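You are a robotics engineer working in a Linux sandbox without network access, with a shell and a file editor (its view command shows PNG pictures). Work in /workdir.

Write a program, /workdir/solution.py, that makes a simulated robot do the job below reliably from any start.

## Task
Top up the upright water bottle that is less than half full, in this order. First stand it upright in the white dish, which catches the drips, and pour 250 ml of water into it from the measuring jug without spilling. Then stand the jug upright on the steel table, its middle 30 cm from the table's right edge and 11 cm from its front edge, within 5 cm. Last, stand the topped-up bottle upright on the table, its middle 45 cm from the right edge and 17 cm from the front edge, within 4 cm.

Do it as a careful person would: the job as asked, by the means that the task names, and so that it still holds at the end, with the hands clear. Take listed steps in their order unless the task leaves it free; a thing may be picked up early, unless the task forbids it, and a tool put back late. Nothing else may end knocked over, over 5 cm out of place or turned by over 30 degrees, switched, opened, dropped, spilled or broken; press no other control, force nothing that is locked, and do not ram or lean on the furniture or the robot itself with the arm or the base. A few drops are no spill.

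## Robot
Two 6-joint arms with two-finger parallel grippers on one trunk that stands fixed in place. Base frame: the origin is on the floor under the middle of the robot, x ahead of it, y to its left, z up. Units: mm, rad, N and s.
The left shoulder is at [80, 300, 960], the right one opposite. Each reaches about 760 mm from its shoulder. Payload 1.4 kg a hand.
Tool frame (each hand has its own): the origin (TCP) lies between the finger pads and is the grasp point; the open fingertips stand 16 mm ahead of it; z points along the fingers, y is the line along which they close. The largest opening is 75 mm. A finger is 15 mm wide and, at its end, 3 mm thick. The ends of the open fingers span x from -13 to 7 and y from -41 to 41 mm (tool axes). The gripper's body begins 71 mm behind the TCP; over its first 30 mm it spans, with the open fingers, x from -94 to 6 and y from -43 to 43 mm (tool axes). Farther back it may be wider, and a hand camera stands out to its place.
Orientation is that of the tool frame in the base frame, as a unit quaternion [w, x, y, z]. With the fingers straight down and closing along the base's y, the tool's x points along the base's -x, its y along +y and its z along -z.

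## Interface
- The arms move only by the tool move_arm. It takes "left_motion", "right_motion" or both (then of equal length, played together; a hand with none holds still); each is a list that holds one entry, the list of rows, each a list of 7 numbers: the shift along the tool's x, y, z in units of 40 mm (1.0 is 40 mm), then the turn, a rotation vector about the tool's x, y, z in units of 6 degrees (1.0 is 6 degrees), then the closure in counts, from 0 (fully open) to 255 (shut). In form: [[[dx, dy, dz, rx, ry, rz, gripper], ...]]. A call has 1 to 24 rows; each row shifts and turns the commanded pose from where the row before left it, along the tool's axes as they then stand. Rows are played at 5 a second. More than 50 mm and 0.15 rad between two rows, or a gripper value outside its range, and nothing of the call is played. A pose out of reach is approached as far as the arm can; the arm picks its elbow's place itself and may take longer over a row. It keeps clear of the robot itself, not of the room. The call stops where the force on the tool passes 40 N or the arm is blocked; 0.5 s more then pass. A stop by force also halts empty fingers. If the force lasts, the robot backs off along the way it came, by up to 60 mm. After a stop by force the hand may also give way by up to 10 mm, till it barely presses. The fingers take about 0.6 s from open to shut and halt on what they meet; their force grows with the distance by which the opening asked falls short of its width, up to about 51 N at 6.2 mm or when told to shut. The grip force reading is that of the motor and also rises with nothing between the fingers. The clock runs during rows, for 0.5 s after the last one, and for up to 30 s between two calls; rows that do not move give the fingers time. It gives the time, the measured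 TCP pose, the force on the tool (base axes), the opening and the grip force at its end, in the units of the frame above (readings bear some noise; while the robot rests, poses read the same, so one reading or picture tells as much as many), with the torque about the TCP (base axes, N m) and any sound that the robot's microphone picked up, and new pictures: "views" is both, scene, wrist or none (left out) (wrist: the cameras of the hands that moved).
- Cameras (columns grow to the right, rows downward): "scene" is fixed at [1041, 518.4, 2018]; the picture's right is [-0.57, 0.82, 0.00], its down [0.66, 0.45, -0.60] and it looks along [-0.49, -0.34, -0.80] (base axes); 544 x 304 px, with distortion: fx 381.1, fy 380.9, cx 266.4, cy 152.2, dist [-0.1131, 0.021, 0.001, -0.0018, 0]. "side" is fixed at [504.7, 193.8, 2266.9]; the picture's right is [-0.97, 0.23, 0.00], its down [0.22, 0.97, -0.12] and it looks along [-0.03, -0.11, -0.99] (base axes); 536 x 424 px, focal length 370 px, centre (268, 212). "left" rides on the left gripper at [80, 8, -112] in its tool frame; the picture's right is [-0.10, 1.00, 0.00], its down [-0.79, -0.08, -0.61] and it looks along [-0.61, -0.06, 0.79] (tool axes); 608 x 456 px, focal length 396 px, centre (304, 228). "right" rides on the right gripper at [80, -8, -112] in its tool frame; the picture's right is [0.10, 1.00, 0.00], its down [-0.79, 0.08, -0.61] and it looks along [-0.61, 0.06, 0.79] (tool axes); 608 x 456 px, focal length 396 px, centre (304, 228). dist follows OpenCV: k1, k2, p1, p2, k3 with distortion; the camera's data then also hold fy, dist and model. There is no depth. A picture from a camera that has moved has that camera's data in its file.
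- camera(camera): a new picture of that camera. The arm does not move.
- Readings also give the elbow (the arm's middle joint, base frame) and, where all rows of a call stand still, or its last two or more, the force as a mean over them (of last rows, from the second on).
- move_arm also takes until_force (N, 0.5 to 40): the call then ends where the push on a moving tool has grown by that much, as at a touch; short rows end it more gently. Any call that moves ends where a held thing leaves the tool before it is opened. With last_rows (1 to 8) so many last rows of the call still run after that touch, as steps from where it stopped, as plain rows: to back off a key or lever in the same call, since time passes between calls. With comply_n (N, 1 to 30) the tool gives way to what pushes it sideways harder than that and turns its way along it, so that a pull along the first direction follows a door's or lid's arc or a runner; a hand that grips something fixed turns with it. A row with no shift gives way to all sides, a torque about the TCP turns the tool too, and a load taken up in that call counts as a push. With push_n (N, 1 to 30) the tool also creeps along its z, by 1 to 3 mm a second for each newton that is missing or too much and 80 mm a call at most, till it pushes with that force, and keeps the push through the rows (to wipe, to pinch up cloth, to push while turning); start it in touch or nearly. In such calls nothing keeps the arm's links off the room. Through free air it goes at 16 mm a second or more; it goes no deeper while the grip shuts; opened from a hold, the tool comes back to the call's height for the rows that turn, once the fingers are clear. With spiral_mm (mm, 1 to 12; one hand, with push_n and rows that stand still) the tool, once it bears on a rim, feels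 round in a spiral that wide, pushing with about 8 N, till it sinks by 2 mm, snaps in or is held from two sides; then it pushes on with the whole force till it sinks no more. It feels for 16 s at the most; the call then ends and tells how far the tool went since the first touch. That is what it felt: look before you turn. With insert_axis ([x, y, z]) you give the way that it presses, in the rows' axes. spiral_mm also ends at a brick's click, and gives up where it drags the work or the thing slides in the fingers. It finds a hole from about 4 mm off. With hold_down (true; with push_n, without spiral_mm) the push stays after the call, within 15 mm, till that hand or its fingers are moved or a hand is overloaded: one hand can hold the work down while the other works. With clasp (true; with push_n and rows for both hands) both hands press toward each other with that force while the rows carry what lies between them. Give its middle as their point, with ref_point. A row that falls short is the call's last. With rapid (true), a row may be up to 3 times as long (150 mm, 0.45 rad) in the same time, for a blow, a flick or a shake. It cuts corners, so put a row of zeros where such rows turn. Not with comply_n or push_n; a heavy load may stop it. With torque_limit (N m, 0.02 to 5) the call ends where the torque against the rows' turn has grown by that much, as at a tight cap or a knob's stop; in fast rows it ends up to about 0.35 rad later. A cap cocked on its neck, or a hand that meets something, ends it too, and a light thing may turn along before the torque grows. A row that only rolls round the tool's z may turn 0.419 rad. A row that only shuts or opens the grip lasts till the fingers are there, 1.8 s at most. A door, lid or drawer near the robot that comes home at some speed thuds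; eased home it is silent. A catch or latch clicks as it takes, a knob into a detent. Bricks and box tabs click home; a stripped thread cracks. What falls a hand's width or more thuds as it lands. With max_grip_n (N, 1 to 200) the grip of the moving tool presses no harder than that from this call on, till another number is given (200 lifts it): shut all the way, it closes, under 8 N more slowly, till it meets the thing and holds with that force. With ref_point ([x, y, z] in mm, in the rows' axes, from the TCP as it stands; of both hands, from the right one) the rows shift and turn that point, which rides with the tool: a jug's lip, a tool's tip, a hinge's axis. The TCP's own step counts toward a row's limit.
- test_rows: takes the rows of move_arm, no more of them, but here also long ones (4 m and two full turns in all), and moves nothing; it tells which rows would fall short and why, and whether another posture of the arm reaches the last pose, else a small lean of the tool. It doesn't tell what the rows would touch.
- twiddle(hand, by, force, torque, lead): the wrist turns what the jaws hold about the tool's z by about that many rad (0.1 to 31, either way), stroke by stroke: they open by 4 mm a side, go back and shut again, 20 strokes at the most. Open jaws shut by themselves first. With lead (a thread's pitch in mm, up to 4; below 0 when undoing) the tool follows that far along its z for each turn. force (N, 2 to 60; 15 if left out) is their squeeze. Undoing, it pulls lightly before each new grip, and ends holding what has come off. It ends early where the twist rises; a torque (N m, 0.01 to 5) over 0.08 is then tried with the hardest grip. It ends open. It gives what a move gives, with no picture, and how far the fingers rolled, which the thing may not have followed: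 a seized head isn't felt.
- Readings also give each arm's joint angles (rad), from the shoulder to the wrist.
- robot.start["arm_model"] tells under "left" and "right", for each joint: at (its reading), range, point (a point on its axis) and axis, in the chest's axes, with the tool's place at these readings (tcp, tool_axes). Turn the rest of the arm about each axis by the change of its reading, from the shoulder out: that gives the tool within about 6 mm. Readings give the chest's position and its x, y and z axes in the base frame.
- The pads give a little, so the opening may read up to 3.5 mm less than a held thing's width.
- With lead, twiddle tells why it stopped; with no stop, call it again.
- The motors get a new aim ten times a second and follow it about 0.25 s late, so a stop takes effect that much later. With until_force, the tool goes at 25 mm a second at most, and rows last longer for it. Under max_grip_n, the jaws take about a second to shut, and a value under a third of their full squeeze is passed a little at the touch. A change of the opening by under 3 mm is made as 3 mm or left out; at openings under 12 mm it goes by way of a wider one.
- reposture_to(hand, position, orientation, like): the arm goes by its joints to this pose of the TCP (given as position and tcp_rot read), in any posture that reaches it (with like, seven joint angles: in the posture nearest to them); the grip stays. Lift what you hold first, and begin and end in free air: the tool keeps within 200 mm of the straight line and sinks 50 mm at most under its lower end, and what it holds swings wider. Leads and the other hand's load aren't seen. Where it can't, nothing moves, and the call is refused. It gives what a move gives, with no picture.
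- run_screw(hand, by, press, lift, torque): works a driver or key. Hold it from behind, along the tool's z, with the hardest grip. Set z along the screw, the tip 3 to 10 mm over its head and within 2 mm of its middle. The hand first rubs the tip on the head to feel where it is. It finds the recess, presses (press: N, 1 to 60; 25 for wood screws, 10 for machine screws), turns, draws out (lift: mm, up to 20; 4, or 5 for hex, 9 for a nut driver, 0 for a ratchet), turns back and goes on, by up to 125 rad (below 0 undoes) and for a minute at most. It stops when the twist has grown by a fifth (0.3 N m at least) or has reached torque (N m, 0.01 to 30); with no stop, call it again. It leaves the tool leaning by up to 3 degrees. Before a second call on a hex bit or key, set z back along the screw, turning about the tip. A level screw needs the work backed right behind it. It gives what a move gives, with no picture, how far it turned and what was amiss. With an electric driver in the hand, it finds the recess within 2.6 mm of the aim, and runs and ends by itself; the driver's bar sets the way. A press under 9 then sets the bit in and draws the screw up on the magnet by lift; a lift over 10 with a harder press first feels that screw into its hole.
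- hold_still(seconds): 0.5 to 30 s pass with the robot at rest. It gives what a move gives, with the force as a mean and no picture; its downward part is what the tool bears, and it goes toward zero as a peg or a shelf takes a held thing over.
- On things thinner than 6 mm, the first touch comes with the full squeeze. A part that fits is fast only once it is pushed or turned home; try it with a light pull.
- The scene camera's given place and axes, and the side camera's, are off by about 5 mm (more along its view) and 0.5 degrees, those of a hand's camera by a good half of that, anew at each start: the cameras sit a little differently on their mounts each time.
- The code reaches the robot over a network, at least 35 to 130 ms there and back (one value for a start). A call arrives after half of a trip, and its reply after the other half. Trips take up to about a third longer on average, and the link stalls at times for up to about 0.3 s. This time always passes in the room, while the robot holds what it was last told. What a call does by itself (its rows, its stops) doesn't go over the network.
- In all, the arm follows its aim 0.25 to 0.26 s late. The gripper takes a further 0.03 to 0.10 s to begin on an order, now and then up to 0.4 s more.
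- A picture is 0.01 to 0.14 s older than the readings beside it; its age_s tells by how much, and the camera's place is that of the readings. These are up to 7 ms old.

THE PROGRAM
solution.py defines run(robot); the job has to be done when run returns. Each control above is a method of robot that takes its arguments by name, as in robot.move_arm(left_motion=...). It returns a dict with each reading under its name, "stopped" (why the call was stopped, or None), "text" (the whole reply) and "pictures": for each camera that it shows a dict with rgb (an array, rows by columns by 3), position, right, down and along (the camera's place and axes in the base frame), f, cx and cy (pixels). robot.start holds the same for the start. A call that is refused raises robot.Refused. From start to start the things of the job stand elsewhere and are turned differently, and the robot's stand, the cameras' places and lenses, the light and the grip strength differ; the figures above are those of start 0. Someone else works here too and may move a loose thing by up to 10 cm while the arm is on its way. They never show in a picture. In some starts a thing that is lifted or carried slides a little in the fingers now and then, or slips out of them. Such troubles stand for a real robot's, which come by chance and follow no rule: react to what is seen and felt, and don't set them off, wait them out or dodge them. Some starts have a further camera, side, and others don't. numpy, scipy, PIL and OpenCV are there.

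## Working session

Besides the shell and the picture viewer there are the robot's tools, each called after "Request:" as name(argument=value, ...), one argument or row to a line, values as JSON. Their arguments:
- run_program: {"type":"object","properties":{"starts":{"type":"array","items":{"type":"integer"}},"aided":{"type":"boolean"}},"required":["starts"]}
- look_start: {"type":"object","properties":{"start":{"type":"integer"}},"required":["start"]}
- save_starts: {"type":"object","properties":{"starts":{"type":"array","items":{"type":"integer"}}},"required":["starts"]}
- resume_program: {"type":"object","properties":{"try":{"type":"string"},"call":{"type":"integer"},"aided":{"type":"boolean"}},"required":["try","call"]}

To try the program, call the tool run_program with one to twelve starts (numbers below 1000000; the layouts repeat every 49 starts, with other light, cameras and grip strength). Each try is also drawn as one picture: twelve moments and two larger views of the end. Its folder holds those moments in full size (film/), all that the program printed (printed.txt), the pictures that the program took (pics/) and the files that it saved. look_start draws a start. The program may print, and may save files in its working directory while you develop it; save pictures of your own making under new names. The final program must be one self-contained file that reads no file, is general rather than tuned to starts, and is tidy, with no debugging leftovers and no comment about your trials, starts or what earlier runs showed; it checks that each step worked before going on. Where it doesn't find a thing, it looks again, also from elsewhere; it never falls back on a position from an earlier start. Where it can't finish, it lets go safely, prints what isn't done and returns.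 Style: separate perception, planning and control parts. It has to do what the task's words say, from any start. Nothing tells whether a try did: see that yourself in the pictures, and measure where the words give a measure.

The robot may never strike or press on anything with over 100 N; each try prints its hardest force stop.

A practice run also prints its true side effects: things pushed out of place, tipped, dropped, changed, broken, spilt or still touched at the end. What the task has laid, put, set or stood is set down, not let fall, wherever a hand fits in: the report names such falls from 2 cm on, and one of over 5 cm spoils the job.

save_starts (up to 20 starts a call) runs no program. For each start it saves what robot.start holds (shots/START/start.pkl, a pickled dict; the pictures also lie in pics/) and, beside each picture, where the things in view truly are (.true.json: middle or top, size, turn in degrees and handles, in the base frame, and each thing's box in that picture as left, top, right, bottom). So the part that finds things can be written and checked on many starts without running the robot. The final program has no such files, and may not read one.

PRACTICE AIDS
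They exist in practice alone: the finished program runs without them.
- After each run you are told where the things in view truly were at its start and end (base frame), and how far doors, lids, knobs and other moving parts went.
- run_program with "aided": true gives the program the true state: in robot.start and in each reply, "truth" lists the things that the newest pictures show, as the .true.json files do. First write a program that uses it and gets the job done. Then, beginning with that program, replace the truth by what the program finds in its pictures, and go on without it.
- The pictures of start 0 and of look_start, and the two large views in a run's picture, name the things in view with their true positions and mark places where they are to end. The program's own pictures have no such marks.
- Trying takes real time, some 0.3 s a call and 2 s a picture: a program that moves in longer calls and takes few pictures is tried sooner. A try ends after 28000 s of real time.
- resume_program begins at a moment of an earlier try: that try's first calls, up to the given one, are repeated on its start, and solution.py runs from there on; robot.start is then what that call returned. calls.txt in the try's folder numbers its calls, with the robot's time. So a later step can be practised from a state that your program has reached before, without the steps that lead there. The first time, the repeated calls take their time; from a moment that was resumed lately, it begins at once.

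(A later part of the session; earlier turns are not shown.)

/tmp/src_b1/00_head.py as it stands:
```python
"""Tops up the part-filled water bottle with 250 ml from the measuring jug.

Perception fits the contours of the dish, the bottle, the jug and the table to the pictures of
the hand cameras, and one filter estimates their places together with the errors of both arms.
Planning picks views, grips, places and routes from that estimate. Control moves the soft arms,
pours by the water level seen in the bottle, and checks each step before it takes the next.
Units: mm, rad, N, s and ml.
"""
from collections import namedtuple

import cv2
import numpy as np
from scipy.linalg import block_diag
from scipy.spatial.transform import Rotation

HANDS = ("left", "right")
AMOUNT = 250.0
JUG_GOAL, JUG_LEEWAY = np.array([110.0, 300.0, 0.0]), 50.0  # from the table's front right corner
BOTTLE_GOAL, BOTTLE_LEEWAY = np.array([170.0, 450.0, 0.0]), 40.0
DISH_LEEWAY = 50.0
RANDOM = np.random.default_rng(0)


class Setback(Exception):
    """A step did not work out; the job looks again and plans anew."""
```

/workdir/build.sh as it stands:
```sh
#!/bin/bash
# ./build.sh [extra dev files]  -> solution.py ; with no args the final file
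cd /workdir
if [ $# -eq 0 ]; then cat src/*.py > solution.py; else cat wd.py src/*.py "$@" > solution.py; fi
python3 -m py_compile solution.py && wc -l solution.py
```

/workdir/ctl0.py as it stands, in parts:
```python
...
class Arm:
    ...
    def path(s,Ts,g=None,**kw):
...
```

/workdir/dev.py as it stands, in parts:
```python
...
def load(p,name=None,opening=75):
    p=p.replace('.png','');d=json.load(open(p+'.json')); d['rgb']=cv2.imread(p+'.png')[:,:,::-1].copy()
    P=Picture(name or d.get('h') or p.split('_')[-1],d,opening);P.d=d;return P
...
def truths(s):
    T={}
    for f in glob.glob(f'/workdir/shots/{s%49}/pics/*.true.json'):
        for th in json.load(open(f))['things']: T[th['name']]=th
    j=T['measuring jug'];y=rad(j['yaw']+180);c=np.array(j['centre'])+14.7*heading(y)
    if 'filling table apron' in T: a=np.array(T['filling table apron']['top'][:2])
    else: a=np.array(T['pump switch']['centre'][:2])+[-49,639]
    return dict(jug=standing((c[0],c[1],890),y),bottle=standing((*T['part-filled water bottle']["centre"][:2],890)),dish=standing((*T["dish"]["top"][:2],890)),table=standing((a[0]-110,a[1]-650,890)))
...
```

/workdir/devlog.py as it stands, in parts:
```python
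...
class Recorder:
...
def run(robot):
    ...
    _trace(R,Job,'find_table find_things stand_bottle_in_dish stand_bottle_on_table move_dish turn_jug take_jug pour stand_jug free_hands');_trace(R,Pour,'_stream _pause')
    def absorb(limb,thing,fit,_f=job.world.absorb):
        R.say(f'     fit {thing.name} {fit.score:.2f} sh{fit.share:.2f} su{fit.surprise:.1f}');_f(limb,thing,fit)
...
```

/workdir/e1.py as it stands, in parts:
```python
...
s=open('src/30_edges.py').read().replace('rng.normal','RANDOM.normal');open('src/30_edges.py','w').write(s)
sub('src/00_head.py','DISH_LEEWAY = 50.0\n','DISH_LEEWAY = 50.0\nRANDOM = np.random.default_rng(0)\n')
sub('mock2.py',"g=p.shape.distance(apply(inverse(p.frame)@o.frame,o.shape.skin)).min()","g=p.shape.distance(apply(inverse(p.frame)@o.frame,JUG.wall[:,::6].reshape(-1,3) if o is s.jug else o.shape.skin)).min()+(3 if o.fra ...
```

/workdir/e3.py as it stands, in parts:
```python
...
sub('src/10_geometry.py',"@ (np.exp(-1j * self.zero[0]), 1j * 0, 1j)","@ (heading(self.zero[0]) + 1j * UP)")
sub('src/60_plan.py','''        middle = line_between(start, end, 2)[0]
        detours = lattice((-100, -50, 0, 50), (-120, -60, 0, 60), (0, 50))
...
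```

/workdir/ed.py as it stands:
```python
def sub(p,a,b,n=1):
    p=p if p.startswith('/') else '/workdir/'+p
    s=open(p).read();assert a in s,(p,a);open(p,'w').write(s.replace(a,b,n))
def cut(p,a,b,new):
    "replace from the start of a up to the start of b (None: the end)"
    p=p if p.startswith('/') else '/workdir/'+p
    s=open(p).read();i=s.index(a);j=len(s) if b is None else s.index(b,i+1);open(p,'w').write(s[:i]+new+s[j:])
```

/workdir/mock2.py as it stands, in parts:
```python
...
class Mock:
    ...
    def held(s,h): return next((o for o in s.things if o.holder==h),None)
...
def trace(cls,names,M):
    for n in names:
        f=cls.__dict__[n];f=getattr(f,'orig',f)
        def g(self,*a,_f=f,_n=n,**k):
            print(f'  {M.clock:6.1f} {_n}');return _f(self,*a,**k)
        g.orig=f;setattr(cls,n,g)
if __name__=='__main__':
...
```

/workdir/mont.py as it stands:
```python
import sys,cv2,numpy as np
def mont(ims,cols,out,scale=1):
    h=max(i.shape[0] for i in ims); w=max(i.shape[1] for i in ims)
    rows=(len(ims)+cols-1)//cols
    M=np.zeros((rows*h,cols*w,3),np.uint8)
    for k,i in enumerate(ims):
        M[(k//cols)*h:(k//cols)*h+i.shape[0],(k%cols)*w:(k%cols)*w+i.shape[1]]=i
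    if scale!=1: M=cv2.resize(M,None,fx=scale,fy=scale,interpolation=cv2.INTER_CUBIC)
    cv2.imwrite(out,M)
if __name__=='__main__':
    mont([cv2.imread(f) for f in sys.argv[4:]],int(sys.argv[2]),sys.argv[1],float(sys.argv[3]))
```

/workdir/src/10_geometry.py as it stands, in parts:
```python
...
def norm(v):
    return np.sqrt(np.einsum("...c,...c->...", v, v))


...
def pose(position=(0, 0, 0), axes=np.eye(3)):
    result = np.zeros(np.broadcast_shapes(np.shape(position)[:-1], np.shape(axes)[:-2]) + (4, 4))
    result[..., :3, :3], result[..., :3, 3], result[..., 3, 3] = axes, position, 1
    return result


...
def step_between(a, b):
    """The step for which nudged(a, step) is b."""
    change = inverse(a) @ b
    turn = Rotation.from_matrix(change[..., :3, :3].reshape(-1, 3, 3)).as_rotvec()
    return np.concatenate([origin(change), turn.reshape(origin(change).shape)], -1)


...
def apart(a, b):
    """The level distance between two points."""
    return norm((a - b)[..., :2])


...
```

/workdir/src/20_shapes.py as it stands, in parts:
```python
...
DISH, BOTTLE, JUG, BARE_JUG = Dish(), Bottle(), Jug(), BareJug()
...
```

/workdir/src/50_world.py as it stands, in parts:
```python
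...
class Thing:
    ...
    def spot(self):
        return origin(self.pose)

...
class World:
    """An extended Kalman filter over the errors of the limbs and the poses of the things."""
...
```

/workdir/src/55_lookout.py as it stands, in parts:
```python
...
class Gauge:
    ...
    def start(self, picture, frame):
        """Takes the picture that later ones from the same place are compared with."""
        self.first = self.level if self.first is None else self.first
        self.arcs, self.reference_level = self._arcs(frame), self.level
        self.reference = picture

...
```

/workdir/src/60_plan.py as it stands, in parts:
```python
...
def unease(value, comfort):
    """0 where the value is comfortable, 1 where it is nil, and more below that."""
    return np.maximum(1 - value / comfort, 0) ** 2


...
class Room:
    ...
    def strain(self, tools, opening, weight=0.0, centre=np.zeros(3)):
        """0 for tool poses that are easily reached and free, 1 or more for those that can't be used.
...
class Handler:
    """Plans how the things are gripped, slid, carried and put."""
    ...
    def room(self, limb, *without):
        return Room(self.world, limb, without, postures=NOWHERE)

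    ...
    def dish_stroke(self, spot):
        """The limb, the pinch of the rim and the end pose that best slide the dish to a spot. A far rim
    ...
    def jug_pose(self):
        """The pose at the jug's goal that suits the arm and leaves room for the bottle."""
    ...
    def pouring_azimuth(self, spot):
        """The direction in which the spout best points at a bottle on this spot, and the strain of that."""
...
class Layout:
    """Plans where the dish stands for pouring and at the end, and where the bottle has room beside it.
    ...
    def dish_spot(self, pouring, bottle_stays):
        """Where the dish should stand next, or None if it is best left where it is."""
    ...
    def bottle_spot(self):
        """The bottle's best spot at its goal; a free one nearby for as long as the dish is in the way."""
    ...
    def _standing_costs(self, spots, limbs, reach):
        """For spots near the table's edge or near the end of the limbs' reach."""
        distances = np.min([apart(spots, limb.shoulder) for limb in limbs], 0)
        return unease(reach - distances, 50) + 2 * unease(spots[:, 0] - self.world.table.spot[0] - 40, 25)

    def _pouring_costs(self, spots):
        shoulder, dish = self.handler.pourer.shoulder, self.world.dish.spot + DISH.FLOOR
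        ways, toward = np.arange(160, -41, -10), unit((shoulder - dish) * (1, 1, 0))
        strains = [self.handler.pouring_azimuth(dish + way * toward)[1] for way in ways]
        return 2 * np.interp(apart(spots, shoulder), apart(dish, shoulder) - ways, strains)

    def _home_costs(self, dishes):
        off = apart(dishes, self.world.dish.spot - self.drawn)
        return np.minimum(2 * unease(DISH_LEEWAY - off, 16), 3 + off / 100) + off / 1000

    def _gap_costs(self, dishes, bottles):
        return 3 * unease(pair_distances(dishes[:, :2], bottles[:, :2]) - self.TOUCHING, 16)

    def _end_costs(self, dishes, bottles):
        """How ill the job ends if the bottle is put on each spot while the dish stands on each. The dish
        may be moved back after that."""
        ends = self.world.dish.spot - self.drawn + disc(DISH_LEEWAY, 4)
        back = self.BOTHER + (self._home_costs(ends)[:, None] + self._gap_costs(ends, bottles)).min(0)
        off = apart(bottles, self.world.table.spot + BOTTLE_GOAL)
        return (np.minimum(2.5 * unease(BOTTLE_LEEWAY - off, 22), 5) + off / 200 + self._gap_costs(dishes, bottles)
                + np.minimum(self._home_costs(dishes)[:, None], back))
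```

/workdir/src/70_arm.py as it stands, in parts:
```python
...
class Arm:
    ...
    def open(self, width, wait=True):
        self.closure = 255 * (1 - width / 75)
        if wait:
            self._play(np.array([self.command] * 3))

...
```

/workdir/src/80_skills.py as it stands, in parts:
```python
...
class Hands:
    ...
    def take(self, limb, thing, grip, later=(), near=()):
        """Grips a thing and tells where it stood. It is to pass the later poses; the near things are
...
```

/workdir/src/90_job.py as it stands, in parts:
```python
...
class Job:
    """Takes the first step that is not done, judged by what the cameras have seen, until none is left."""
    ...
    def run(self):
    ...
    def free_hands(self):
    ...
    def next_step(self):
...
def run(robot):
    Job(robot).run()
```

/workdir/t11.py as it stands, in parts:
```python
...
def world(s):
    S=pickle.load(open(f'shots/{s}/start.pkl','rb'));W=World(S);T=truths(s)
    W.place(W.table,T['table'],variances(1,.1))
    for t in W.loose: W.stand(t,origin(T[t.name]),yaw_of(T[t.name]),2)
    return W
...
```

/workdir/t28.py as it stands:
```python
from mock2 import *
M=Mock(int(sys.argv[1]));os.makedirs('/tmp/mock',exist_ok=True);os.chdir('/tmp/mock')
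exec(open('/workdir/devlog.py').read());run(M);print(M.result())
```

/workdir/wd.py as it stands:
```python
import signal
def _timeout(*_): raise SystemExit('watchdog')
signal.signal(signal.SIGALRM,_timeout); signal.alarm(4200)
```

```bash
        self.usual_score, self.blind_looks = score, 0 if seen else self.blind_looks + 1
        if self.blind_looks > 3:
            raise Setback("the jug's lip is not to be seen")
        self.gauge.read(picture)
        return apart(apply(self.jug.pose, JUG.LIP), apply(self._pose(self.tilt), JUG.LIP))

    def _centre(self):
        """Where the jug's weight hangs in the tool; the water runs toward the spout as it tilts."""
        return apply(self.jug.frame, Handler.CENTRES["jug"] + (25 * self.tilt, 0, 0))

    def _aim(self, tilt, back=0.0):
        self.tilt = max(tilt, 0.0)
        self.limb.centre = self._centre()
        self.arm.take_up(0.5)
        self.hands.lead(self.jug, self._pose(self.tilt, back),
                        weight=Handler.JUG_WEIGHT - WATER_WEIGHT * self.gauge.poured)


E
cat > src/90_job.py <<'E'
# ======================================================================================
# The job
# ======================================================================================

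class Job:
    """Takes the first step that is not done, judged by what the cameras have seen, until none is left."""
    ZONES = [("right", 300), ("right", 570), ("left", 620), ("left", 350), ("left", 780), ("right", 160)]
    MOST_STEPS, MOST_SETBACKS, MOST_REPEATS = 40, 10, 4

    def __init__(self, robot):
        self.robot, self.world = robot, World(robot.start)
        self.hands = Hands(robot, self.world)
        self.handler, self.lookout, self.gauge = self.hands.handler, self.hands.lookout, self.hands.lookout.gauge
        self.layout = Layout(self.world, self.handler)
        self.looked_from = []

    def run(self):
        setbacks = []
        for count in range(self.MOST_STEPS):
            try:
                step = self.next_step() if count else self.hands.rise
                if step is None:
                    break
                step()
            except (Setback, self.robot.Refused) as trouble:
                print(f"Setback: {trouble}")
                setbacks.append(str(trouble))
                self.free_hands()
                if len(setbacks) >= self.MOST_SETBACKS or setbacks.count(setbacks[-1]) >= self.MOST_REPEATS:
                    break
        self.free_hands()
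        undone = self.undone()
        print("Not done: " + "; ".join(undone) if undone else f"Done: poured {self.gauge.poured:.0f} ml.")

    def free_hands(self):
        for limb in self.world.limbs.values():
            for _ in range(3):
                try:
                    self.hands.free(limb)
                    break
                except (Setback, self.robot.Refused) as trouble:
                    print(f"Setback: {trouble}")

    # ----- the state of the job

    def next_step(self):
        world = self.world
        if not world.table.found:
            return self.find_table
        if world.jug.holder:
            return self.stand_jug if self.is_filled() else self.pour
        if not all(thing.sure for thing in world.loose):
            return self.find_things
        in_dish = world.over_dish(world.bottle.spot)
        if not self.is_filled():
            if not in_dish:
                return self.dish_step(pouring=True) or self.stand_bottle_in_dish
            if self.handler.pouring_azimuth(world.bottle.spot)[1] > 1.5:
                return self.stand_bottle_on_table
        if not self.is_filled() or not self.is_jug_placed():
            return self.take_jug if self.handler.handle_strain(world.jug.pose) < 0.5 else self.turn_jug
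        if not self.is_bottle_placed():
            return self.stand_bottle_on_table if in_dish else self.dish_step() or self.stand_bottle_on_table
        return None if self.is_dish_home() else self.dish_step(bottle_stays=True)

    def dish_step(self, pouring=False, bottle_stays=False):
        """The step that moves the dish, where one is needed."""
        spot = self.layout.dish_spot(pouring, bottle_stays)
        return None if spot is None else lambda: self.move_dish(spot)

    def undone(self):
        checks = [(self.is_filled(), f"the pouring ({self.gauge.poured:.0f} ml are in)"),
                  (self.is_jug_placed(), "standing the jug at its place"),
                  (self.is_bottle_placed(), "standing the bottle at its place"),
                  (norm(self.layout.drawn) < DISH_LEEWAY, "putting the dish back")]
        return [name for done, name in checks if not done]

    def is_filled(self):
        return self.gauge.poured > AMOUNT - 2 * Pour.SHORTFALL

    def is_jug_placed(self):
        jug = self.world.jug
        return (jug.sure and not jug.holder
                and apart(apply(jug.pose, JUG.MIDDLE), self.world.table.spot + JUG_GOAL) < JUG_LEEWAY - 8)

    def is_bottle_placed(self):
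        bottle = self.world.bottle
        return (bottle.sure and not bottle.holder and not self.world.over_dish(bottle.spot)
                and apart(bottle.spot, self.world.table.spot + BOTTLE_GOAL) < BOTTLE_LEEWAY - 3)

    def is_dish_home(self):
        return norm(self.layout.drawn) < DISH_LEEWAY - 4

    # ----- looking

    def find_table(self):
        right, corner = self.world.limbs["right"], self.world.table.spot
        self.hands.view(right, [corner + lattice((-65, 5, 75, 145), (-80, -30, 30, 90))],
                        lambda eyes: norm((eyes - corner - (45, 150, 0)) * (0.01, 0.005, 0)), self.looked_from)
        if not self.lookout.find_table(right):
            self.looked_from.append(origin(right.camera()))
            raise Setback("the table's corner is not to be seen")

    def find_things(self):
        world = self.world
        first_time = not any(thing.found for thing in world.loose)
        eyes = []
        for count, (hand, middle) in enumerate(self.ZONES):
            if all(thing.found for thing in world.loose) and not (first_time and count < 4):
                break
            limb, zone = world.limbs[hand], lattice((30, 140, 250), middle + np.array([-110, 0, 110]), (0, 140))
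            self.hands.view(limb, [world.table.spot + zone], shunned=self.looked_from)
            self.lookout.look(limb, world.loose)
            eyes.append(origin(limb.camera()))
        for thing in world.loose:
            if not thing.found:
                self.looked_from += eyes
                raise Setback(f"the {thing.name} is not to be seen")
            if not thing.sure:
                self.hands.seek(thing)

    # ----- the dish and the bottle

    def move_dish(self, spot):
        """Pinches the rim of the empty dish and slides it to a spot."""
        dish, hands = self.world.dish, self.hands
        limb, grip, frame = self.handler.dish_stroke(spot)
        stood = hands.take(limb, dish, grip, [frame])
        self.layout.moves += 1
        try:
            for _ in range(3):
                hands.lead(dish, frame)
                hands.arms[limb].settle(3, origin(dish.frame), rounds=2)
                hands.check(dish)
                if apart(dish.spot, spot) < 3:
                    break
            hands.let_go(limb)
            self.lookout.look(self.world.other(limb), [dish])
        finally:
            self.layout.drawn += (dish.spot - stood) * (1, 1, 0)

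    def stand_bottle_in_dish(self):
        bottle, dish = self.world.bottle, self.world.dish

        def place():
            return self.handler.bottle_pose(dish.spot + DISH.FLOOR)

        self.take_bottle(dish.spot + DISH.FLOOR)
        self.hands.hover(bottle, place, dish)
        self.set_down(bottle, place(), dish)

    def stand_bottle_on_table(self):
        """Where the dish is near, the bottle comes down a little off it and is then moved up to it."""
        bottle, dish = self.world.bottle, self.world.dish

        def place(gap=Layout.TOUCHING + 15):
            spot = self.layout.bottle_spot()
            return self.handler.bottle_pose(spot + unit(spot - dish.spot) * max(gap - apart(spot, dish.spot), 0))

        self.take_bottle(self.layout.bottle_spot())
        self.hands.hover(bottle, place, dish)
        self.hands.lead(bottle, shifted(place(), UP * 10))
        self.set_down(bottle, place(gap=0), dish, self.world.jug)

    def take_bottle(self, spot):
        """Lifts the bottle, clear of the dish's wall, by the grip that suits the spot it is to go to."""
        bottle, dish = self.world.bottle, self.world.dish
        weight = BOTTLE.EMPTY_WEIGHT + WATER_WEIGHT * BOTTLE.volume(self.gauge.level)
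        limb, grip = self.handler.neck_grip(spot, weight)
        self.hands.take(limb, bottle, grip, [standing(spot + UP * LIFT["bottle"] / 2, yaw_of(bottle.pose))], [dish])
        self.hands.lift(bottle, weight, dish.spot if self.world.over_dish(bottle.spot) else None)

    # ----- the jug

    def turn_jug(self):
        """Pinches the rim and slides the jug round, so that its handle comes within reach."""
        jug, limb = self.world.jug, self.handler.pourer
        grip, path = self.handler.jug_stroke()
        self.hands.take(limb, jug, grip, path[1::2])
        arm = self.hands.arms[limb]
        arm.follow(arm.goal[None], STEADY, Handler.SLIDING_LOAD)
        self.hands.lead(jug, path)
        self.hands.let_go(limb)
        self.world.loosen(jug, variances((8, 8, 0), (0, 0, 8)))
        self.lookout.look(self.world.other(limb), [jug])

    def take_jug(self):
        jug = self.world.jug
        self.hands.take(self.handler.pourer, jug, self.handler.handle_grip, [shifted(jug.pose, UP * LIFT["jug"])])
        self.hands.lift(jug, Handler.JUG_WEIGHT - WATER_WEIGHT * self.gauge.poured)

    def pour(self):
        Pour(self.hands).run()

    def stand_jug(self):
        jug, frame = self.world.jug, self.handler.jug_pose()
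        way = [*line_between(jug.pose, shifted(frame, UP * LIFT["jug"]), 3), frame]
        tools = [each @ inverse(jug.frame) for each in way] + [frame @ self.handler.handle_grip.stand_off]
        self.hands.watch(jug.holder, tools, [(jug, each) for each in way], [apply(frame, JUG.skin)])
        self.hands.check(jug, self.world.dish, self.world.bottle)
        jug.holder.centre = apply(jug.frame, Handler.CENTRES["jug"])
        self.hands.hover(jug, lambda: frame)
        self.set_down(jug, frame)

    def set_down(self, thing, frame, *near):
        watcher = self.world.other(thing.holder)
        self.hands.put(thing, frame)
        self.lookout.look(watcher, [*near, thing])


def run(robot):
    Job(robot).run()
E
cat > /tmp/e.py <<'E'
import sys;sys.path.insert(0,'/workdir')
from ed import *
sub('mock2.py',"(s.jug,'rim',np.array(rim),2)]:","(s.jug,'rim',np.array(rim),7),(s.dish,'rim',circle(57,33,80)[0],5)]:")
sub('mock2.py',"                if mode=='bar':o.rel=pose(axes=rotation((rad(s.rng.normal()*1),0,rad(s.rng.normal()*2.5))))@o.rel\n","""                if mode!='neck':
                    want=bearing(pts[k])+np.pi if mode=='rim' else rad(-3.9);turn=wrap(2*(bearing(T[:3,1])-yaw_of(o.frame)-want))/2
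                    s.note('swing '+o.name,abs(np.degrees(turn)));p=apply(T@o.rel,pts[k]);o.rel=inverse(T)@standing(p,turn)@shifted(T@o.rel,-p)
                if mode=='bar':o.rel=pose(axes=rotation((rad(s.rng.normal()*.5),0,rad(s.rng.normal()*2))))@o.rel
""")
sub('mock2.py',"r[h+'_finger_force']=0","r[h+'_finger_force']=25*bool(s.held(h))")
sub('mock2.py',"{'jug':1+s.vj*WATER_WEIGHT,","{'dish':0,'jug':1.7+s.vj*WATER_WEIGHT,")
sub('mock2.py',"min(s.weight(o)*.4,3)","min(s.weight(o)*.2,1.5)")
sub('mock2.py',"[0 if p is s.dish else 6:]","[4 if p is s.dish and h in s.near else 0 if p is s.dish else 6:]")
sub('mock2.py',"bl={h:l.balls() for h,l in s.L.items()}","bl={h:l.balls() for h,l in s.L.items()};s.near=[h for h,l in s.L.items() if l.opening<45]")
sub('mock2.py',"(p.shape.distance(apply(inverse(p.frame),B.centres))-B.radii)[4 if","(p.shape.distance(apply(inverse(p.frame),B.centres))-B.radii)[6 if")
sub('mock2.py',"draw_dish","move_dish")
sub('mock2.py',"dish {d:.0f} t","dish {d:.0f}/{np.degrees(yaw_of(s.dish.frame)):.0f} t")
sub('devlog.py',"draw_dish","move_dish")
sub('devlog.py',"water {self.water:.0f}","water {self.water or 0:.0f}")
sub('wd.py',"1700","4200")
E
python3 /tmp/e.py && ./build.sh && export OMP_NUM_THREADS=1 OPENBLAS_NUM_THREADS=1 && (timeout 280 python3 mock2.py 6 5 -v > /tmp/m1.txt 2>&1 & timeout 280 python3 mock2.py 28 1 -v > /tmp/m2.txt 2>&1; wait; cat /tmp/m1.txt /tmp/m2.txt)
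```

```text
2248 solution.py
     3.7 find_table
     8.5 find_things
    25.0 move_dish
    45.8 stand_bottle_in_dish
    72.3 turn_jug
    97.0 take_jug
   117.8 pour
   148.2 _stream
   187.5 _pause
   195.8 stand_jug
   218.0 stand_bottle_on_table
   257.7 move_dish
Done: poured 250 ml.
6 OK   in 251 spill 0 jug 5/10 bottle 16 dish 33/-6 t 279 cpu 33 calls 286 pics 91 (39s)
     sing left=0.7@76 wristrad left=217.6@1 lead at rows=36.9@65 sing right=0.3@107 wristrad right=103.8@6 grasp off rim=2.2@39 swing dish=6.4@270 rim z err=10.2@95 fall dish=0.0@44 tilt at release=0.3@255 grasp off neck=1.3@229 press bottle=0.0@229 fall bottle=0.0@255 swing jug=3.0@86 fall jug=0.0@215 grasp off bar=1.1@110 press jug=-1.3@215 stream off=4.3@164 flow=18.1@168 lip low=6.2@188 lip high=10.0@167
     3.6 find_table
     8.0 find_things
    23.3 move_dish
    45.6 stand_bottle_in_dish
    71.9 turn_jug
    95.7 take_jug
   116.0 pour
   146.2 _stream
   184.3 _pause
   192.6 stand_jug
   213.9 stand_bottle_on_table
   248.5 stand_bottle_on_table
   274.0 stand_bottle_on_table
   300.9 stand_bottle_on_table
   325.9 stand_bottle_on_table
   351.2 stand_bottle_on_table
   376.3 stand_bottle_on_table
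   401.4 stand_bottle_on_table
   426.5 stand_bottle_on_table
   451.5 stand_bottle_on_table
   476.2 stand_bottle_on_table
   501.0 stand_bottle_on_table
   525.9 stand_bottle_on_table
   550.7 stand_bottle_on_table
   575.5 stand_bottle_on_table
   600.3 stand_bottle_on_table
   625.2 stand_bottle_on_table
   650.1 stand_bottle_on_table
   675.9 stand_bottle_on_table
   700.9 stand_bottle_on_table
   726.8 stand_bottle_on_table
   751.7 stand_bottle_on_table
   777.3 stand_bottle_on_table
   802.5 stand_bottle_on_table
   828.1 stand_bottle_on_table
   852.9 stand_bottle_on_table
   878.5 stand_bottle_on_table
   903.5 stand_bottle_on_table
   929.1 stand_bottle_on_table
   953.8 stand_bottle_on_table
   979.4 stand_bottle_on_table
Not done: standing the bottle at its place
5 OK   in 250 spill 0 jug 6/9 bottle 36 dish 39/-3 t 1004 cpu 130 calls 1077 pics 292 (133s)
     sing left=0.8@97 wristrad left=126.0@1 lead at rows=35.3@67 sing right=0.5@78 wristrad right=126.2@3 grasp off rim=2.2@39 swing dish=2.8@39 rim z err=8.9@40 fall dish=0.0@43 tilt at release=0.5@211 grasp off neck=1.4@283 press bottle=0.2@68 fall bottle=0.1@474 swing jug=0.7@83 fall jug=0.0@211 grasp off bar=0.1@111 press jug=0.8@111 stream off=4.0@162 flow=18.1@174 lip low=5.6@184 lip high=10.0@167
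     3.6 find_table
     8.5 find_things
    24.9 move_dish
    43.1 stand_bottle_in_dish
    72.4 turn_jug
    97.5 take_jug
   116.7 pour
   147.8 _stream
   187.0 _pause
   195.4 stand_jug
   217.7 stand_bottle_on_table
   250.4 move_dish
Done: poured 250 ml.
28 OK   in 252 spill 0 jug 6/9 bottle 3 dish 38/2 t 270 cpu 34 calls 278 pics 90 (39s)
     sing left=0.7@76 wristrad left=217.5@1 lead at rows=37.7@67 sing right=0.2@105 wristrad right=106.2@6 grasp off rim=2.9@36 swing dish=3.0@261 rim z err=9.5@95 fall dish=0.0@41 tilt at release=0.4@70 grasp off neck=2.5@58 press bottle=0.1@70 fall bottle=0.1@70 swing jug=2.7@86 fall jug=0.0@215 HIT right-jug=0.2@95 grasp off bar=1.0@110 press jug=-0.7@112 stream off=3.3@164 flow=18.0@167 lip low=5.5@188 lip high=11.1@167
     3.6 find_table
     8.7 find_things
    24.7 move_dish
    48.6 stand_bottle_in_dish
    74.0 turn_jug
    95.3 take_jug
   111.8 pour
   129.3 _stream
   161.2 _pause
   169.5 stand_jug
   190.9 stand_bottle_on_table
   224.3 move_dish
Done: poured 250 ml.
1 OK   in 250 spill 0 jug 4/11 bottle 12 dish 37/-1 t 246 cpu 31 calls 251 pics 84 (37s)
     sing left=0.8@78 wristrad left=217.4@1 lead at rows=34.6@69 sing right=0.7@51 wristrad right=110.3@5 grasp off rim=1.7@39 swing dish=6.2@39 rim z err=9.0@240 fall dish=0.0@46 tilt at release=0.6@71 grasp off neck=2.5@202 press bottle=0.1@71 fall bottle=-0.1@222 swing jug=5.9@88 fall jug=0.0@188 grasp off bar=0.1@104 press jug=-0.3@105 stream off=3.2@138 flow=17.6@145 lip low=8.0@157 lip high=13.3@138
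```

```bash
cd /workdir && cat > t44.py <<'E'
from dev import *
for n in ([int(a) for a in sys.argv[1:]] or range(39)):
    st=pickle.load(open(f'shots/{n}/start.pkl','rb'));T=truths(n);w=World(st)
    for t in [w.table,*w.loose]:
        t.frame=T[t.name];t.found=t.sure=True
    w.jug.shape=JUG;H=Handler(w);Y=Layout(w,H);c=w.table.spot;R=H.pourer.shoulder;d0=w.dish.spot.copy()
    out=f'{n} dish-goal {(d0-c-BOTTLE_GOAL)[:2].round()} bottle-dish {(w.bottle.spot-d0)[:2].round()} R{apart(d0,R):.0f}';t0=time.time()
    def move(s):
        global out
        if s is None:return
        try:
            limb,g,e=H.dish_stroke(s);sk=np.degrees(norm(step_between(g.frame,g.seat)[3:]));k=f'{limb.hand[0]} sk{sk:.0f} p{np.degrees(np.arcsin(-g.frame[2,2])):.0f} st{H.room(limb,w.dish).strain(np.array([w.dish.pose@g.frame,w.dish.pose@g.stand_off,e@g.seat]),42).max():.1f}'
        except Setback as e:k='FAIL'
        Y.drawn+=s-w.dish.spot;Y.moves+=1;w.dish.frame=pose(s);out+=f' | MOVE {k} to {Y.drawn[:2].round()} ({norm(Y.drawn):.0f})'
    move(Y.dish_spot(True,False));w.dish.frame
    if Y.moves:move(Y.dish_spot(True,False))
    out+=f' | pour R{apart(w.dish.spot,R):.0f} {H.pouring_azimuth(w.dish.spot+DISH.FLOOR)[1]:.2f}'
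    w.jug.frame=H.jug_pose();w.bottle.frame=pose(w.dish.spot+DISH.FLOOR);b=Y.bottle_spot();w.bottle.frame=pose(b);out+=f' | bottle {apart(b,c+BOTTLE_GOAL):.0f} gap {apart(b,w.dish.spot):.0f}'
    if norm(Y.drawn)>46:move(Y.dish_spot(False,True));out+=f' gap {apart(b,w.dish.spot):.0f}'
    if Y.moves or apart(b,c+BOTTLE_GOAL)>5:print(out,f'{time.time()-t0:.1f}s')
E
export OMP_NUM_THREADS=1 OPENBLAS_NUM_THREADS=1; timeout 500 python3 t44.py
```

```text
0 dish-goal [-60.  81.] bottle-dish [ 56. 124.] R562 | pour R562 0.00 | bottle 8 gap 109 0.2s
1 dish-goal [-100.   90.] bottle-dish [ 56. 117.] R645 | MOVE l sk0 p47 st0.0 to [ -4. -52.] (52) | pour R614 0.00 | bottle 4 gap 109 | MOVE l sk0 p47 st0.0 to [0. 0.] (0) gap 134 0.8s
3 dish-goal [-80.  82.] bottle-dish [ 48. 127.] R632 | MOVE r sk0 p47 st0.0 to [-20.  -8.] (22) | pour R610 0.00 | bottle 0 gap 124 0.6s
5 dish-goal [-9. 26.] bottle-dish [  9. 187.] R581 | MOVE l sk0 p47 st0.0 to [-12.  40.] (42) | pour R588 0.00 | bottle 32 gap 102 0.6s
6 dish-goal [-10.  67.] bottle-dish [ 21. 127.] R710 | MOVE l sk0 p38 st0.0 to [-92. -40.] (100) | pour R610 0.00 | bottle 12 gap 109 | MOVE l sk0 p47 st0.0 to [-28.  24.] (37) gap 110 0.8s
12 dish-goal [-29.  65.] bottle-dish [ -1. 154.] R581 | MOVE r sk0 p47 st0.0 to [-12.  32.] (34) | pour R587 0.00 | bottle 4 gap 109 0.6s
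13 dish-goal [-53.  62.] bottle-dish [ 10. 153.] R580 | MOVE r sk0 p47 st0.0 to [-20.  20.] (28) | pour R571 0.00 | bottle 0 gap 110 0.6s
16 dish-goal [-26.  87.] bottle-dish [-19. 131.] R638 | MOVE l sk0 p47 st0.0 to [-28.   8.] (29) | pour R618 0.00 | bottle 0 gap 109 0.6s
17 dish-goal [-66.  66.] bottle-dish [ 71. 145.] R637 | MOVE r sk0 p47 st0.0 to [-24.   0.] (24) | pour R616 0.00 | bottle 0 gap 112 0.6s
19 dish-goal [-25.  81.] bottle-dish [-50. 128.] R660 | MOVE r sk0 p38 st0.0 to [-52.  -4.] (52) | pour R610 0.00 | bottle 0 gap 109 | MOVE r sk0 p47 st0.0 to [-32.  12.] (34) gap 109 0.8s
21 dish-goal [-42.  90.] bottle-dish [-12. 128.] R557 | pour R557 0.00 | bottle 9 gap 109 0.2s
23 dish-goal [-111.  170.] bottle-dish [143.  49.] R647 | MOVE l sk0 p47 st0.0 to [  8. -56.] (57) | pour R616 0.00 | bottle 0 gap 154 | MOVE l sk0 p47 st0.0 to [  8. -32.] (33) gap 172 0.8s
27 dish-goal [-24.  87.] bottle-dish [  8. 121.] R640 | MOVE l sk0 p47 st0.0 to [-32.   8.] (33) | pour R616 0.00 | bottle 0 gap 110 0.6s
28 dish-goal [-23.  67.] bottle-dish [ -8. 144.] R656 | MOVE r sk0 p47 st0.0 to [-52.   8.] (53) | pour R611 0.00 | bottle 4 gap 110 | MOVE r sk0 p47 st0.0 to [-20.  28.] (34) gap 108 0.8s
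32 dish-goal [-57.  52.] bottle-dish [ 74. 166.] R594 | MOVE l sk0 p47 st0.0 to [-28.  16.] (32) | pour R577 0.00 | bottle 0 gap 109 0.5s
36 dish-goal [-15.  68.] bottle-dish [-63. 149.] R663 | MOVE l sk0 p47 st0.0 to [-64.   0.] (64) | pour R609 0.00 | bottle 7 gap 110 | MOVE l sk0 p47 st0.0 to [-20.  28.] (34) gap 109 0.8s
38 dish-goal [-7. 57.] bottle-dish [  0. 162.] R575 | MOVE r sk0 p47 st0.0 to [-12.  32.] (34) | pour R578 0.00 | bottle 18 gap 109 0.6s
```

```bash
cd /workdir && cat > /tmp/e.py <<'E'
import sys;sys.path.insert(0,'/workdir')
from ed import *
sub('src/60_plan.py',"return (np.minimum(2.5 * unease(BOTTLE_LEEWAY - off, 22), 5) + off / 200 + self._gap_costs(dishes, bottles)\n                + np.minimum(self._home_costs(dishes)[:, None], back))",
"goal_costs = np.where(off < BOTTLE_LEEWAY - 6, 2.5 * unease(BOTTLE_LEEWAY - off, 22), 6) + off / 200\n        return goal_costs + self._gap_costs(dishes, bottles) + np.minimum(self._home_costs(dishes)[:, None], back)")
sub('src/60_plan.py',"back = self.BOTHER + (","back = 1.5 * self.BOTHER + (")
sub('src/60_plan.py',"self.world.table.spot[0] - 40, 25)\n\n    def _pouring","self.world.table.spot[0] - 35, 25)\n\n    def _pouring")
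sub('src/60_plan.py',"np.interp(apart(spots, shoulder), apart","np.interp(apart(spots, shoulder) + 6, apart")
sub('src/90_job.py',"BOTTLE_LEEWAY - 3)","BOTTLE_LEEWAY - 2)")
cut('src/90_job.py',"    def run(self):","        self.free_hands()\n        undone",'''    def run(self):
        tries = Counter()
        while True:
            try:
                step = self.next_step() if tries else self.hands.rise
                if step is None or tries[step.__name__] >= self.MOST_TRIES:
                    break
                tries[step.__name__] += 1
                step()
            except (Setback, self.robot.Refused) as trouble:
                print(f"Setback: {trouble}")
                self.free_hands()
''')
sub('src/90_job.py',"MOST_STEPS, MOST_SETBACKS, MOST_REPEATS = 40, 10, 4","MOST_TRIES = 7  # of each step")
sub('src/00_head.py',"import namedtuple","import Counter, namedtuple")
sub('devlog.py',"        setattr(cls,n,g)","        g.__name__=n;setattr(cls,n,g)")
sub('mock2.py',"g.orig=f;","g.orig=f;g.__name__=n;")
E
python3 /tmp/e.py; sed -n 14,36p src/90_job.py; grep -n "raise Setback" src/60_plan.py
```

```text
        self.layout = Layout(self.world, self.handler)
        self.looked_from = []

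    def run(self):
        tries = Counter()
        while True:
            try:
                step = self.next_step() if tries else self.hands.rise
                if step is None or tries[step.__name__] >= self.MOST_TRIES:
                    break
                tries[step.__name__] += 1
                step()
            except (Setback, self.robot.Refused) as trouble:
                print(f"Setback: {trouble}")
                self.free_hands()
        self.free_hands()
        undone = self.undone()
        print("Not done: " + "; ".join(undone) if undone else f"Done: poured {self.gauge.poured:.0f} ml.")

    def free_hands(self):
        for limb in self.world.limbs.values():
            for _ in range(3):
                try:
217:            raise Setback("the dish is out of reach")
235:            raise Setback("the bottle or its place is out of reach")
282:            raise Setback("the jug can't be turned to the hand")
350:            raise Setback(f"there is no free way for the {thing.name}")
```

```bash
cd /workdir && cat > /tmp/e.py <<'E'
import sys;sys.path.insert(0,'/workdir')
from ed import *
cut('src/90_job.py',"    def run(self):","    # ----- the state",'''    def run(self):
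        tries, step = Counter(), self.hands.rise
        while step and tries[step.__name__] < self.MOST_TRIES:
            tries[step.__name__] += 1
            if not self.attempt(step) and not self.free_hands():
                break
            step = self.next_step()
        self.free_hands()
        undone = self.undone()
        print("Not done: " + "; ".join(undone) if undone else f"Done: poured {self.gauge.poured:.0f} ml.")

    def attempt(self, step, *arguments):
        """Tells whether the step went through."""
        try:
            step(*arguments)
            return True
        except (Setback, self.robot.Refused) as trouble:
            print(f"Setback: {trouble}")
            return False

    def free_hands(self):
        """Tells whether both hands have put down what they held."""
        for limb in self.world.limbs.values():
            any(self.attempt(self.hands.free, limb) for _ in range(3))
        return not self.hands.grips

''')
sub('src/90_job.py',"""        limb, grip, frame = self.handler.dish_stroke(spot)
        stood = hands.take(limb, dish, grip, [frame])
        self.layout.moves += 1
""","""        self.layout.moves += 1
        limb, grip, frame = self.handler.dish_stroke(spot)
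        stood = hands.take(limb, dish, grip, [frame])
""")
sub('devlog.py',"def run(robot):\n","def run(robot):\n    Job.MOST_TRIES=3\n")
sub('devlog.py',"    def absorb(limb","    def nxt(_f=job.next_step):return _f() if job.world.clock<430 else print('dev clock limit')\n    job.next_step=nxt\n    def absorb(limb")
E
python3 /tmp/e.py
export OMP_NUM_THREADS=1 OPENBLAS_NUM_THREADS=1; (timeout 280 python3 t28.py 5 > /tmp/m1.txt 2>&1; timeout 200 python3 t44.py 1 5 6 19 23 28 >> /tmp/m1.txt 2>&1 ) & timeout 400 python3 mock2.py 3 7 9 12 14 nudge slide slip > /tmp/m2.txt 2>&1; wait; cat /tmp/m1.txt /tmp/m2.txt
```

```text
Done: poured 250 ml.
clock 239 real 32
OK   in 249 spill 0 jug 6/9 bottle 34 dish 42/4 t 239 cpu 27 calls 251 pics 84
1 dish-goal [-100.   90.] bottle-dish [ 56. 117.] R645 | MOVE l sk0 p47 st0.0 to [ -8. -56.] (57) | pour R608 0.00 | bottle 4 gap 111 | MOVE r sk0 p47 st0.0 to [ -4. -28.] (28) gap 120 0.9s
5 dish-goal [-9. 26.] bottle-dish [  9. 187.] R581 | MOVE l sk0 p47 st0.0 to [-12.  40.] (42) | pour R588 0.00 | bottle 32 gap 102 0.6s
6 dish-goal [-10.  67.] bottle-dish [ 21. 127.] R710 | MOVE l sk0 p38 st0.0 to [-96. -48.] (107) | pour R603 0.00 | bottle 9 gap 110 | MOVE l sk0 p47 st0.0 to [-24.  28.] (37) gap 109 0.9s
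19 dish-goal [-25.  81.] bottle-dish [-50. 128.] R660 | MOVE r sk0 p38 st0.0 to [-60.  -4.] (60) | pour R603 0.00 | bottle 0 gap 115 | MOVE r sk0 p47 st0.0 to [-32.  12.] (34) gap 109 0.8s
23 dish-goal [-111.  170.] bottle-dish [143.  49.] R647 | MOVE l sk0 p47 st0.0 to [  0. -56.] (56) | pour R610 0.00 | bottle 0 gap 159 | MOVE l sk0 p56 st0.0 to [  4. -28.] (28) gap 178 0.8s
28 dish-goal [-23.  67.] bottle-dish [ -8. 144.] R656 | MOVE r sk0 p38 st0.0 to [-56.   4.] (56) | pour R606 0.00 | bottle 4 gap 110 | MOVE r sk0 p47 st0.0 to [-20.  28.] (34) gap 108 0.8s
   [nudge bottle 31]
Setback: the bottle has been moved
   [slip bottle 74]
Setback: the bottle has slipped out
   [slide jug 141]
   [slide jug 155]
   [slide jug 174]
   [slide jug 193]
   [slide jug 197]
   [slide jug 207]
   [slide jug 215]
Done: poured 250 ml.
3 OK   in 250 spill 0 jug 5/10 bottle 5 dish 27/-7 t 260 cpu 30 calls 265 pics 88 (36s)
     fall bottle=51.6@74 stream off=4.9@174 HIT right-jug=2.5@215
   [nudge dish 25]
   [slide bottle 69]
   [slide jug 101]
   [slip jug 105]
   [slide jug 110]
   [slide jug 132]
   [slide jug 133]
   [slide jug 142]
   [slide jug 162]
   [slide jug 167]
   [slide jug 175]
   [slide jug 183]
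   [slide bottle 210]
Done: poured 250 ml.
7 OK   in 249 spill 0 jug 14/3 bottle 17 dish 34/-6 t 248 cpu 31 calls 256 pics 84 (31s)
     fall jug=29.6@105 stream off=5.5@139
   [nudge dish 37]
   [slide bottle 43]
   [slip bottle 48]
Setback: the bottle has slipped out
   [slide bottle 98]
   [slide jug 159]
   [slide jug 164]
   [slide jug 169]
   [slide jug 170]
   [slide jug 170]
   [slide jug 185]
   [slide jug 196]
   [slide jug 203]
   [slide jug 208]
   [slide jug 215]
   [slide jug 215]
   [slide jug 227]
   [slide jug 227]
   [slide jug 228]
   [slide jug 229]
   [slide bottle 261]
Done: poured 253 ml.
9 OK   in 254 spill 0 jug 5/11 bottle 21 dish 37/-2 t 278 cpu 36 calls 282 pics 90 (37s)
     fall bottle=63.1@48 HIT right-jug=11.9@241 stream off=4.8@208
   [nudge bottle 36]
Setback: the bottle has been moved
   [slide jug 125]
   [slide jug 137]
   [slide jug 140]
   [slide jug 144]
   [slide jug 145]
   [slide jug 165]
   [slip jug 183]
Setback: the jug has slipped out
Done: poured 259 ml.
12 OK   in 258 spill 1 jug 21/27 bottle 2 dish 35/3 t 228 cpu 26 calls 240 pics 81 (28s)
     stream off=8.4@145 HIT jug-bottle=0.2@146 fall jug=66.3@183
   [slide bottle 47]
   [nudge jug 61]
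Setback: the jug has been moved
   [slide jug 150]
   [slide jug 165]
   [slide jug 176]
   [slide jug 179]
   [slide jug 181]
   [slide jug 184]
   [slip jug 184]
Setback: the jug has slipped out
   [slide bottle 224]
   [slide bottle 230]
Done: poured 253 ml.
14 OK   in 250 spill 2 jug 7/9 bottle 16 dish 0/0 t 235 cpu 28 calls 232 pics 72 (28s)
     fall jug=61.5@184 stream off=10.3@151
```

```bash
cd /workdir && ./build.sh devlog.py && rm -rf /tmp/src_b2 && cp -r src /tmp/src_b2
```

```text
2326 solution.py
```

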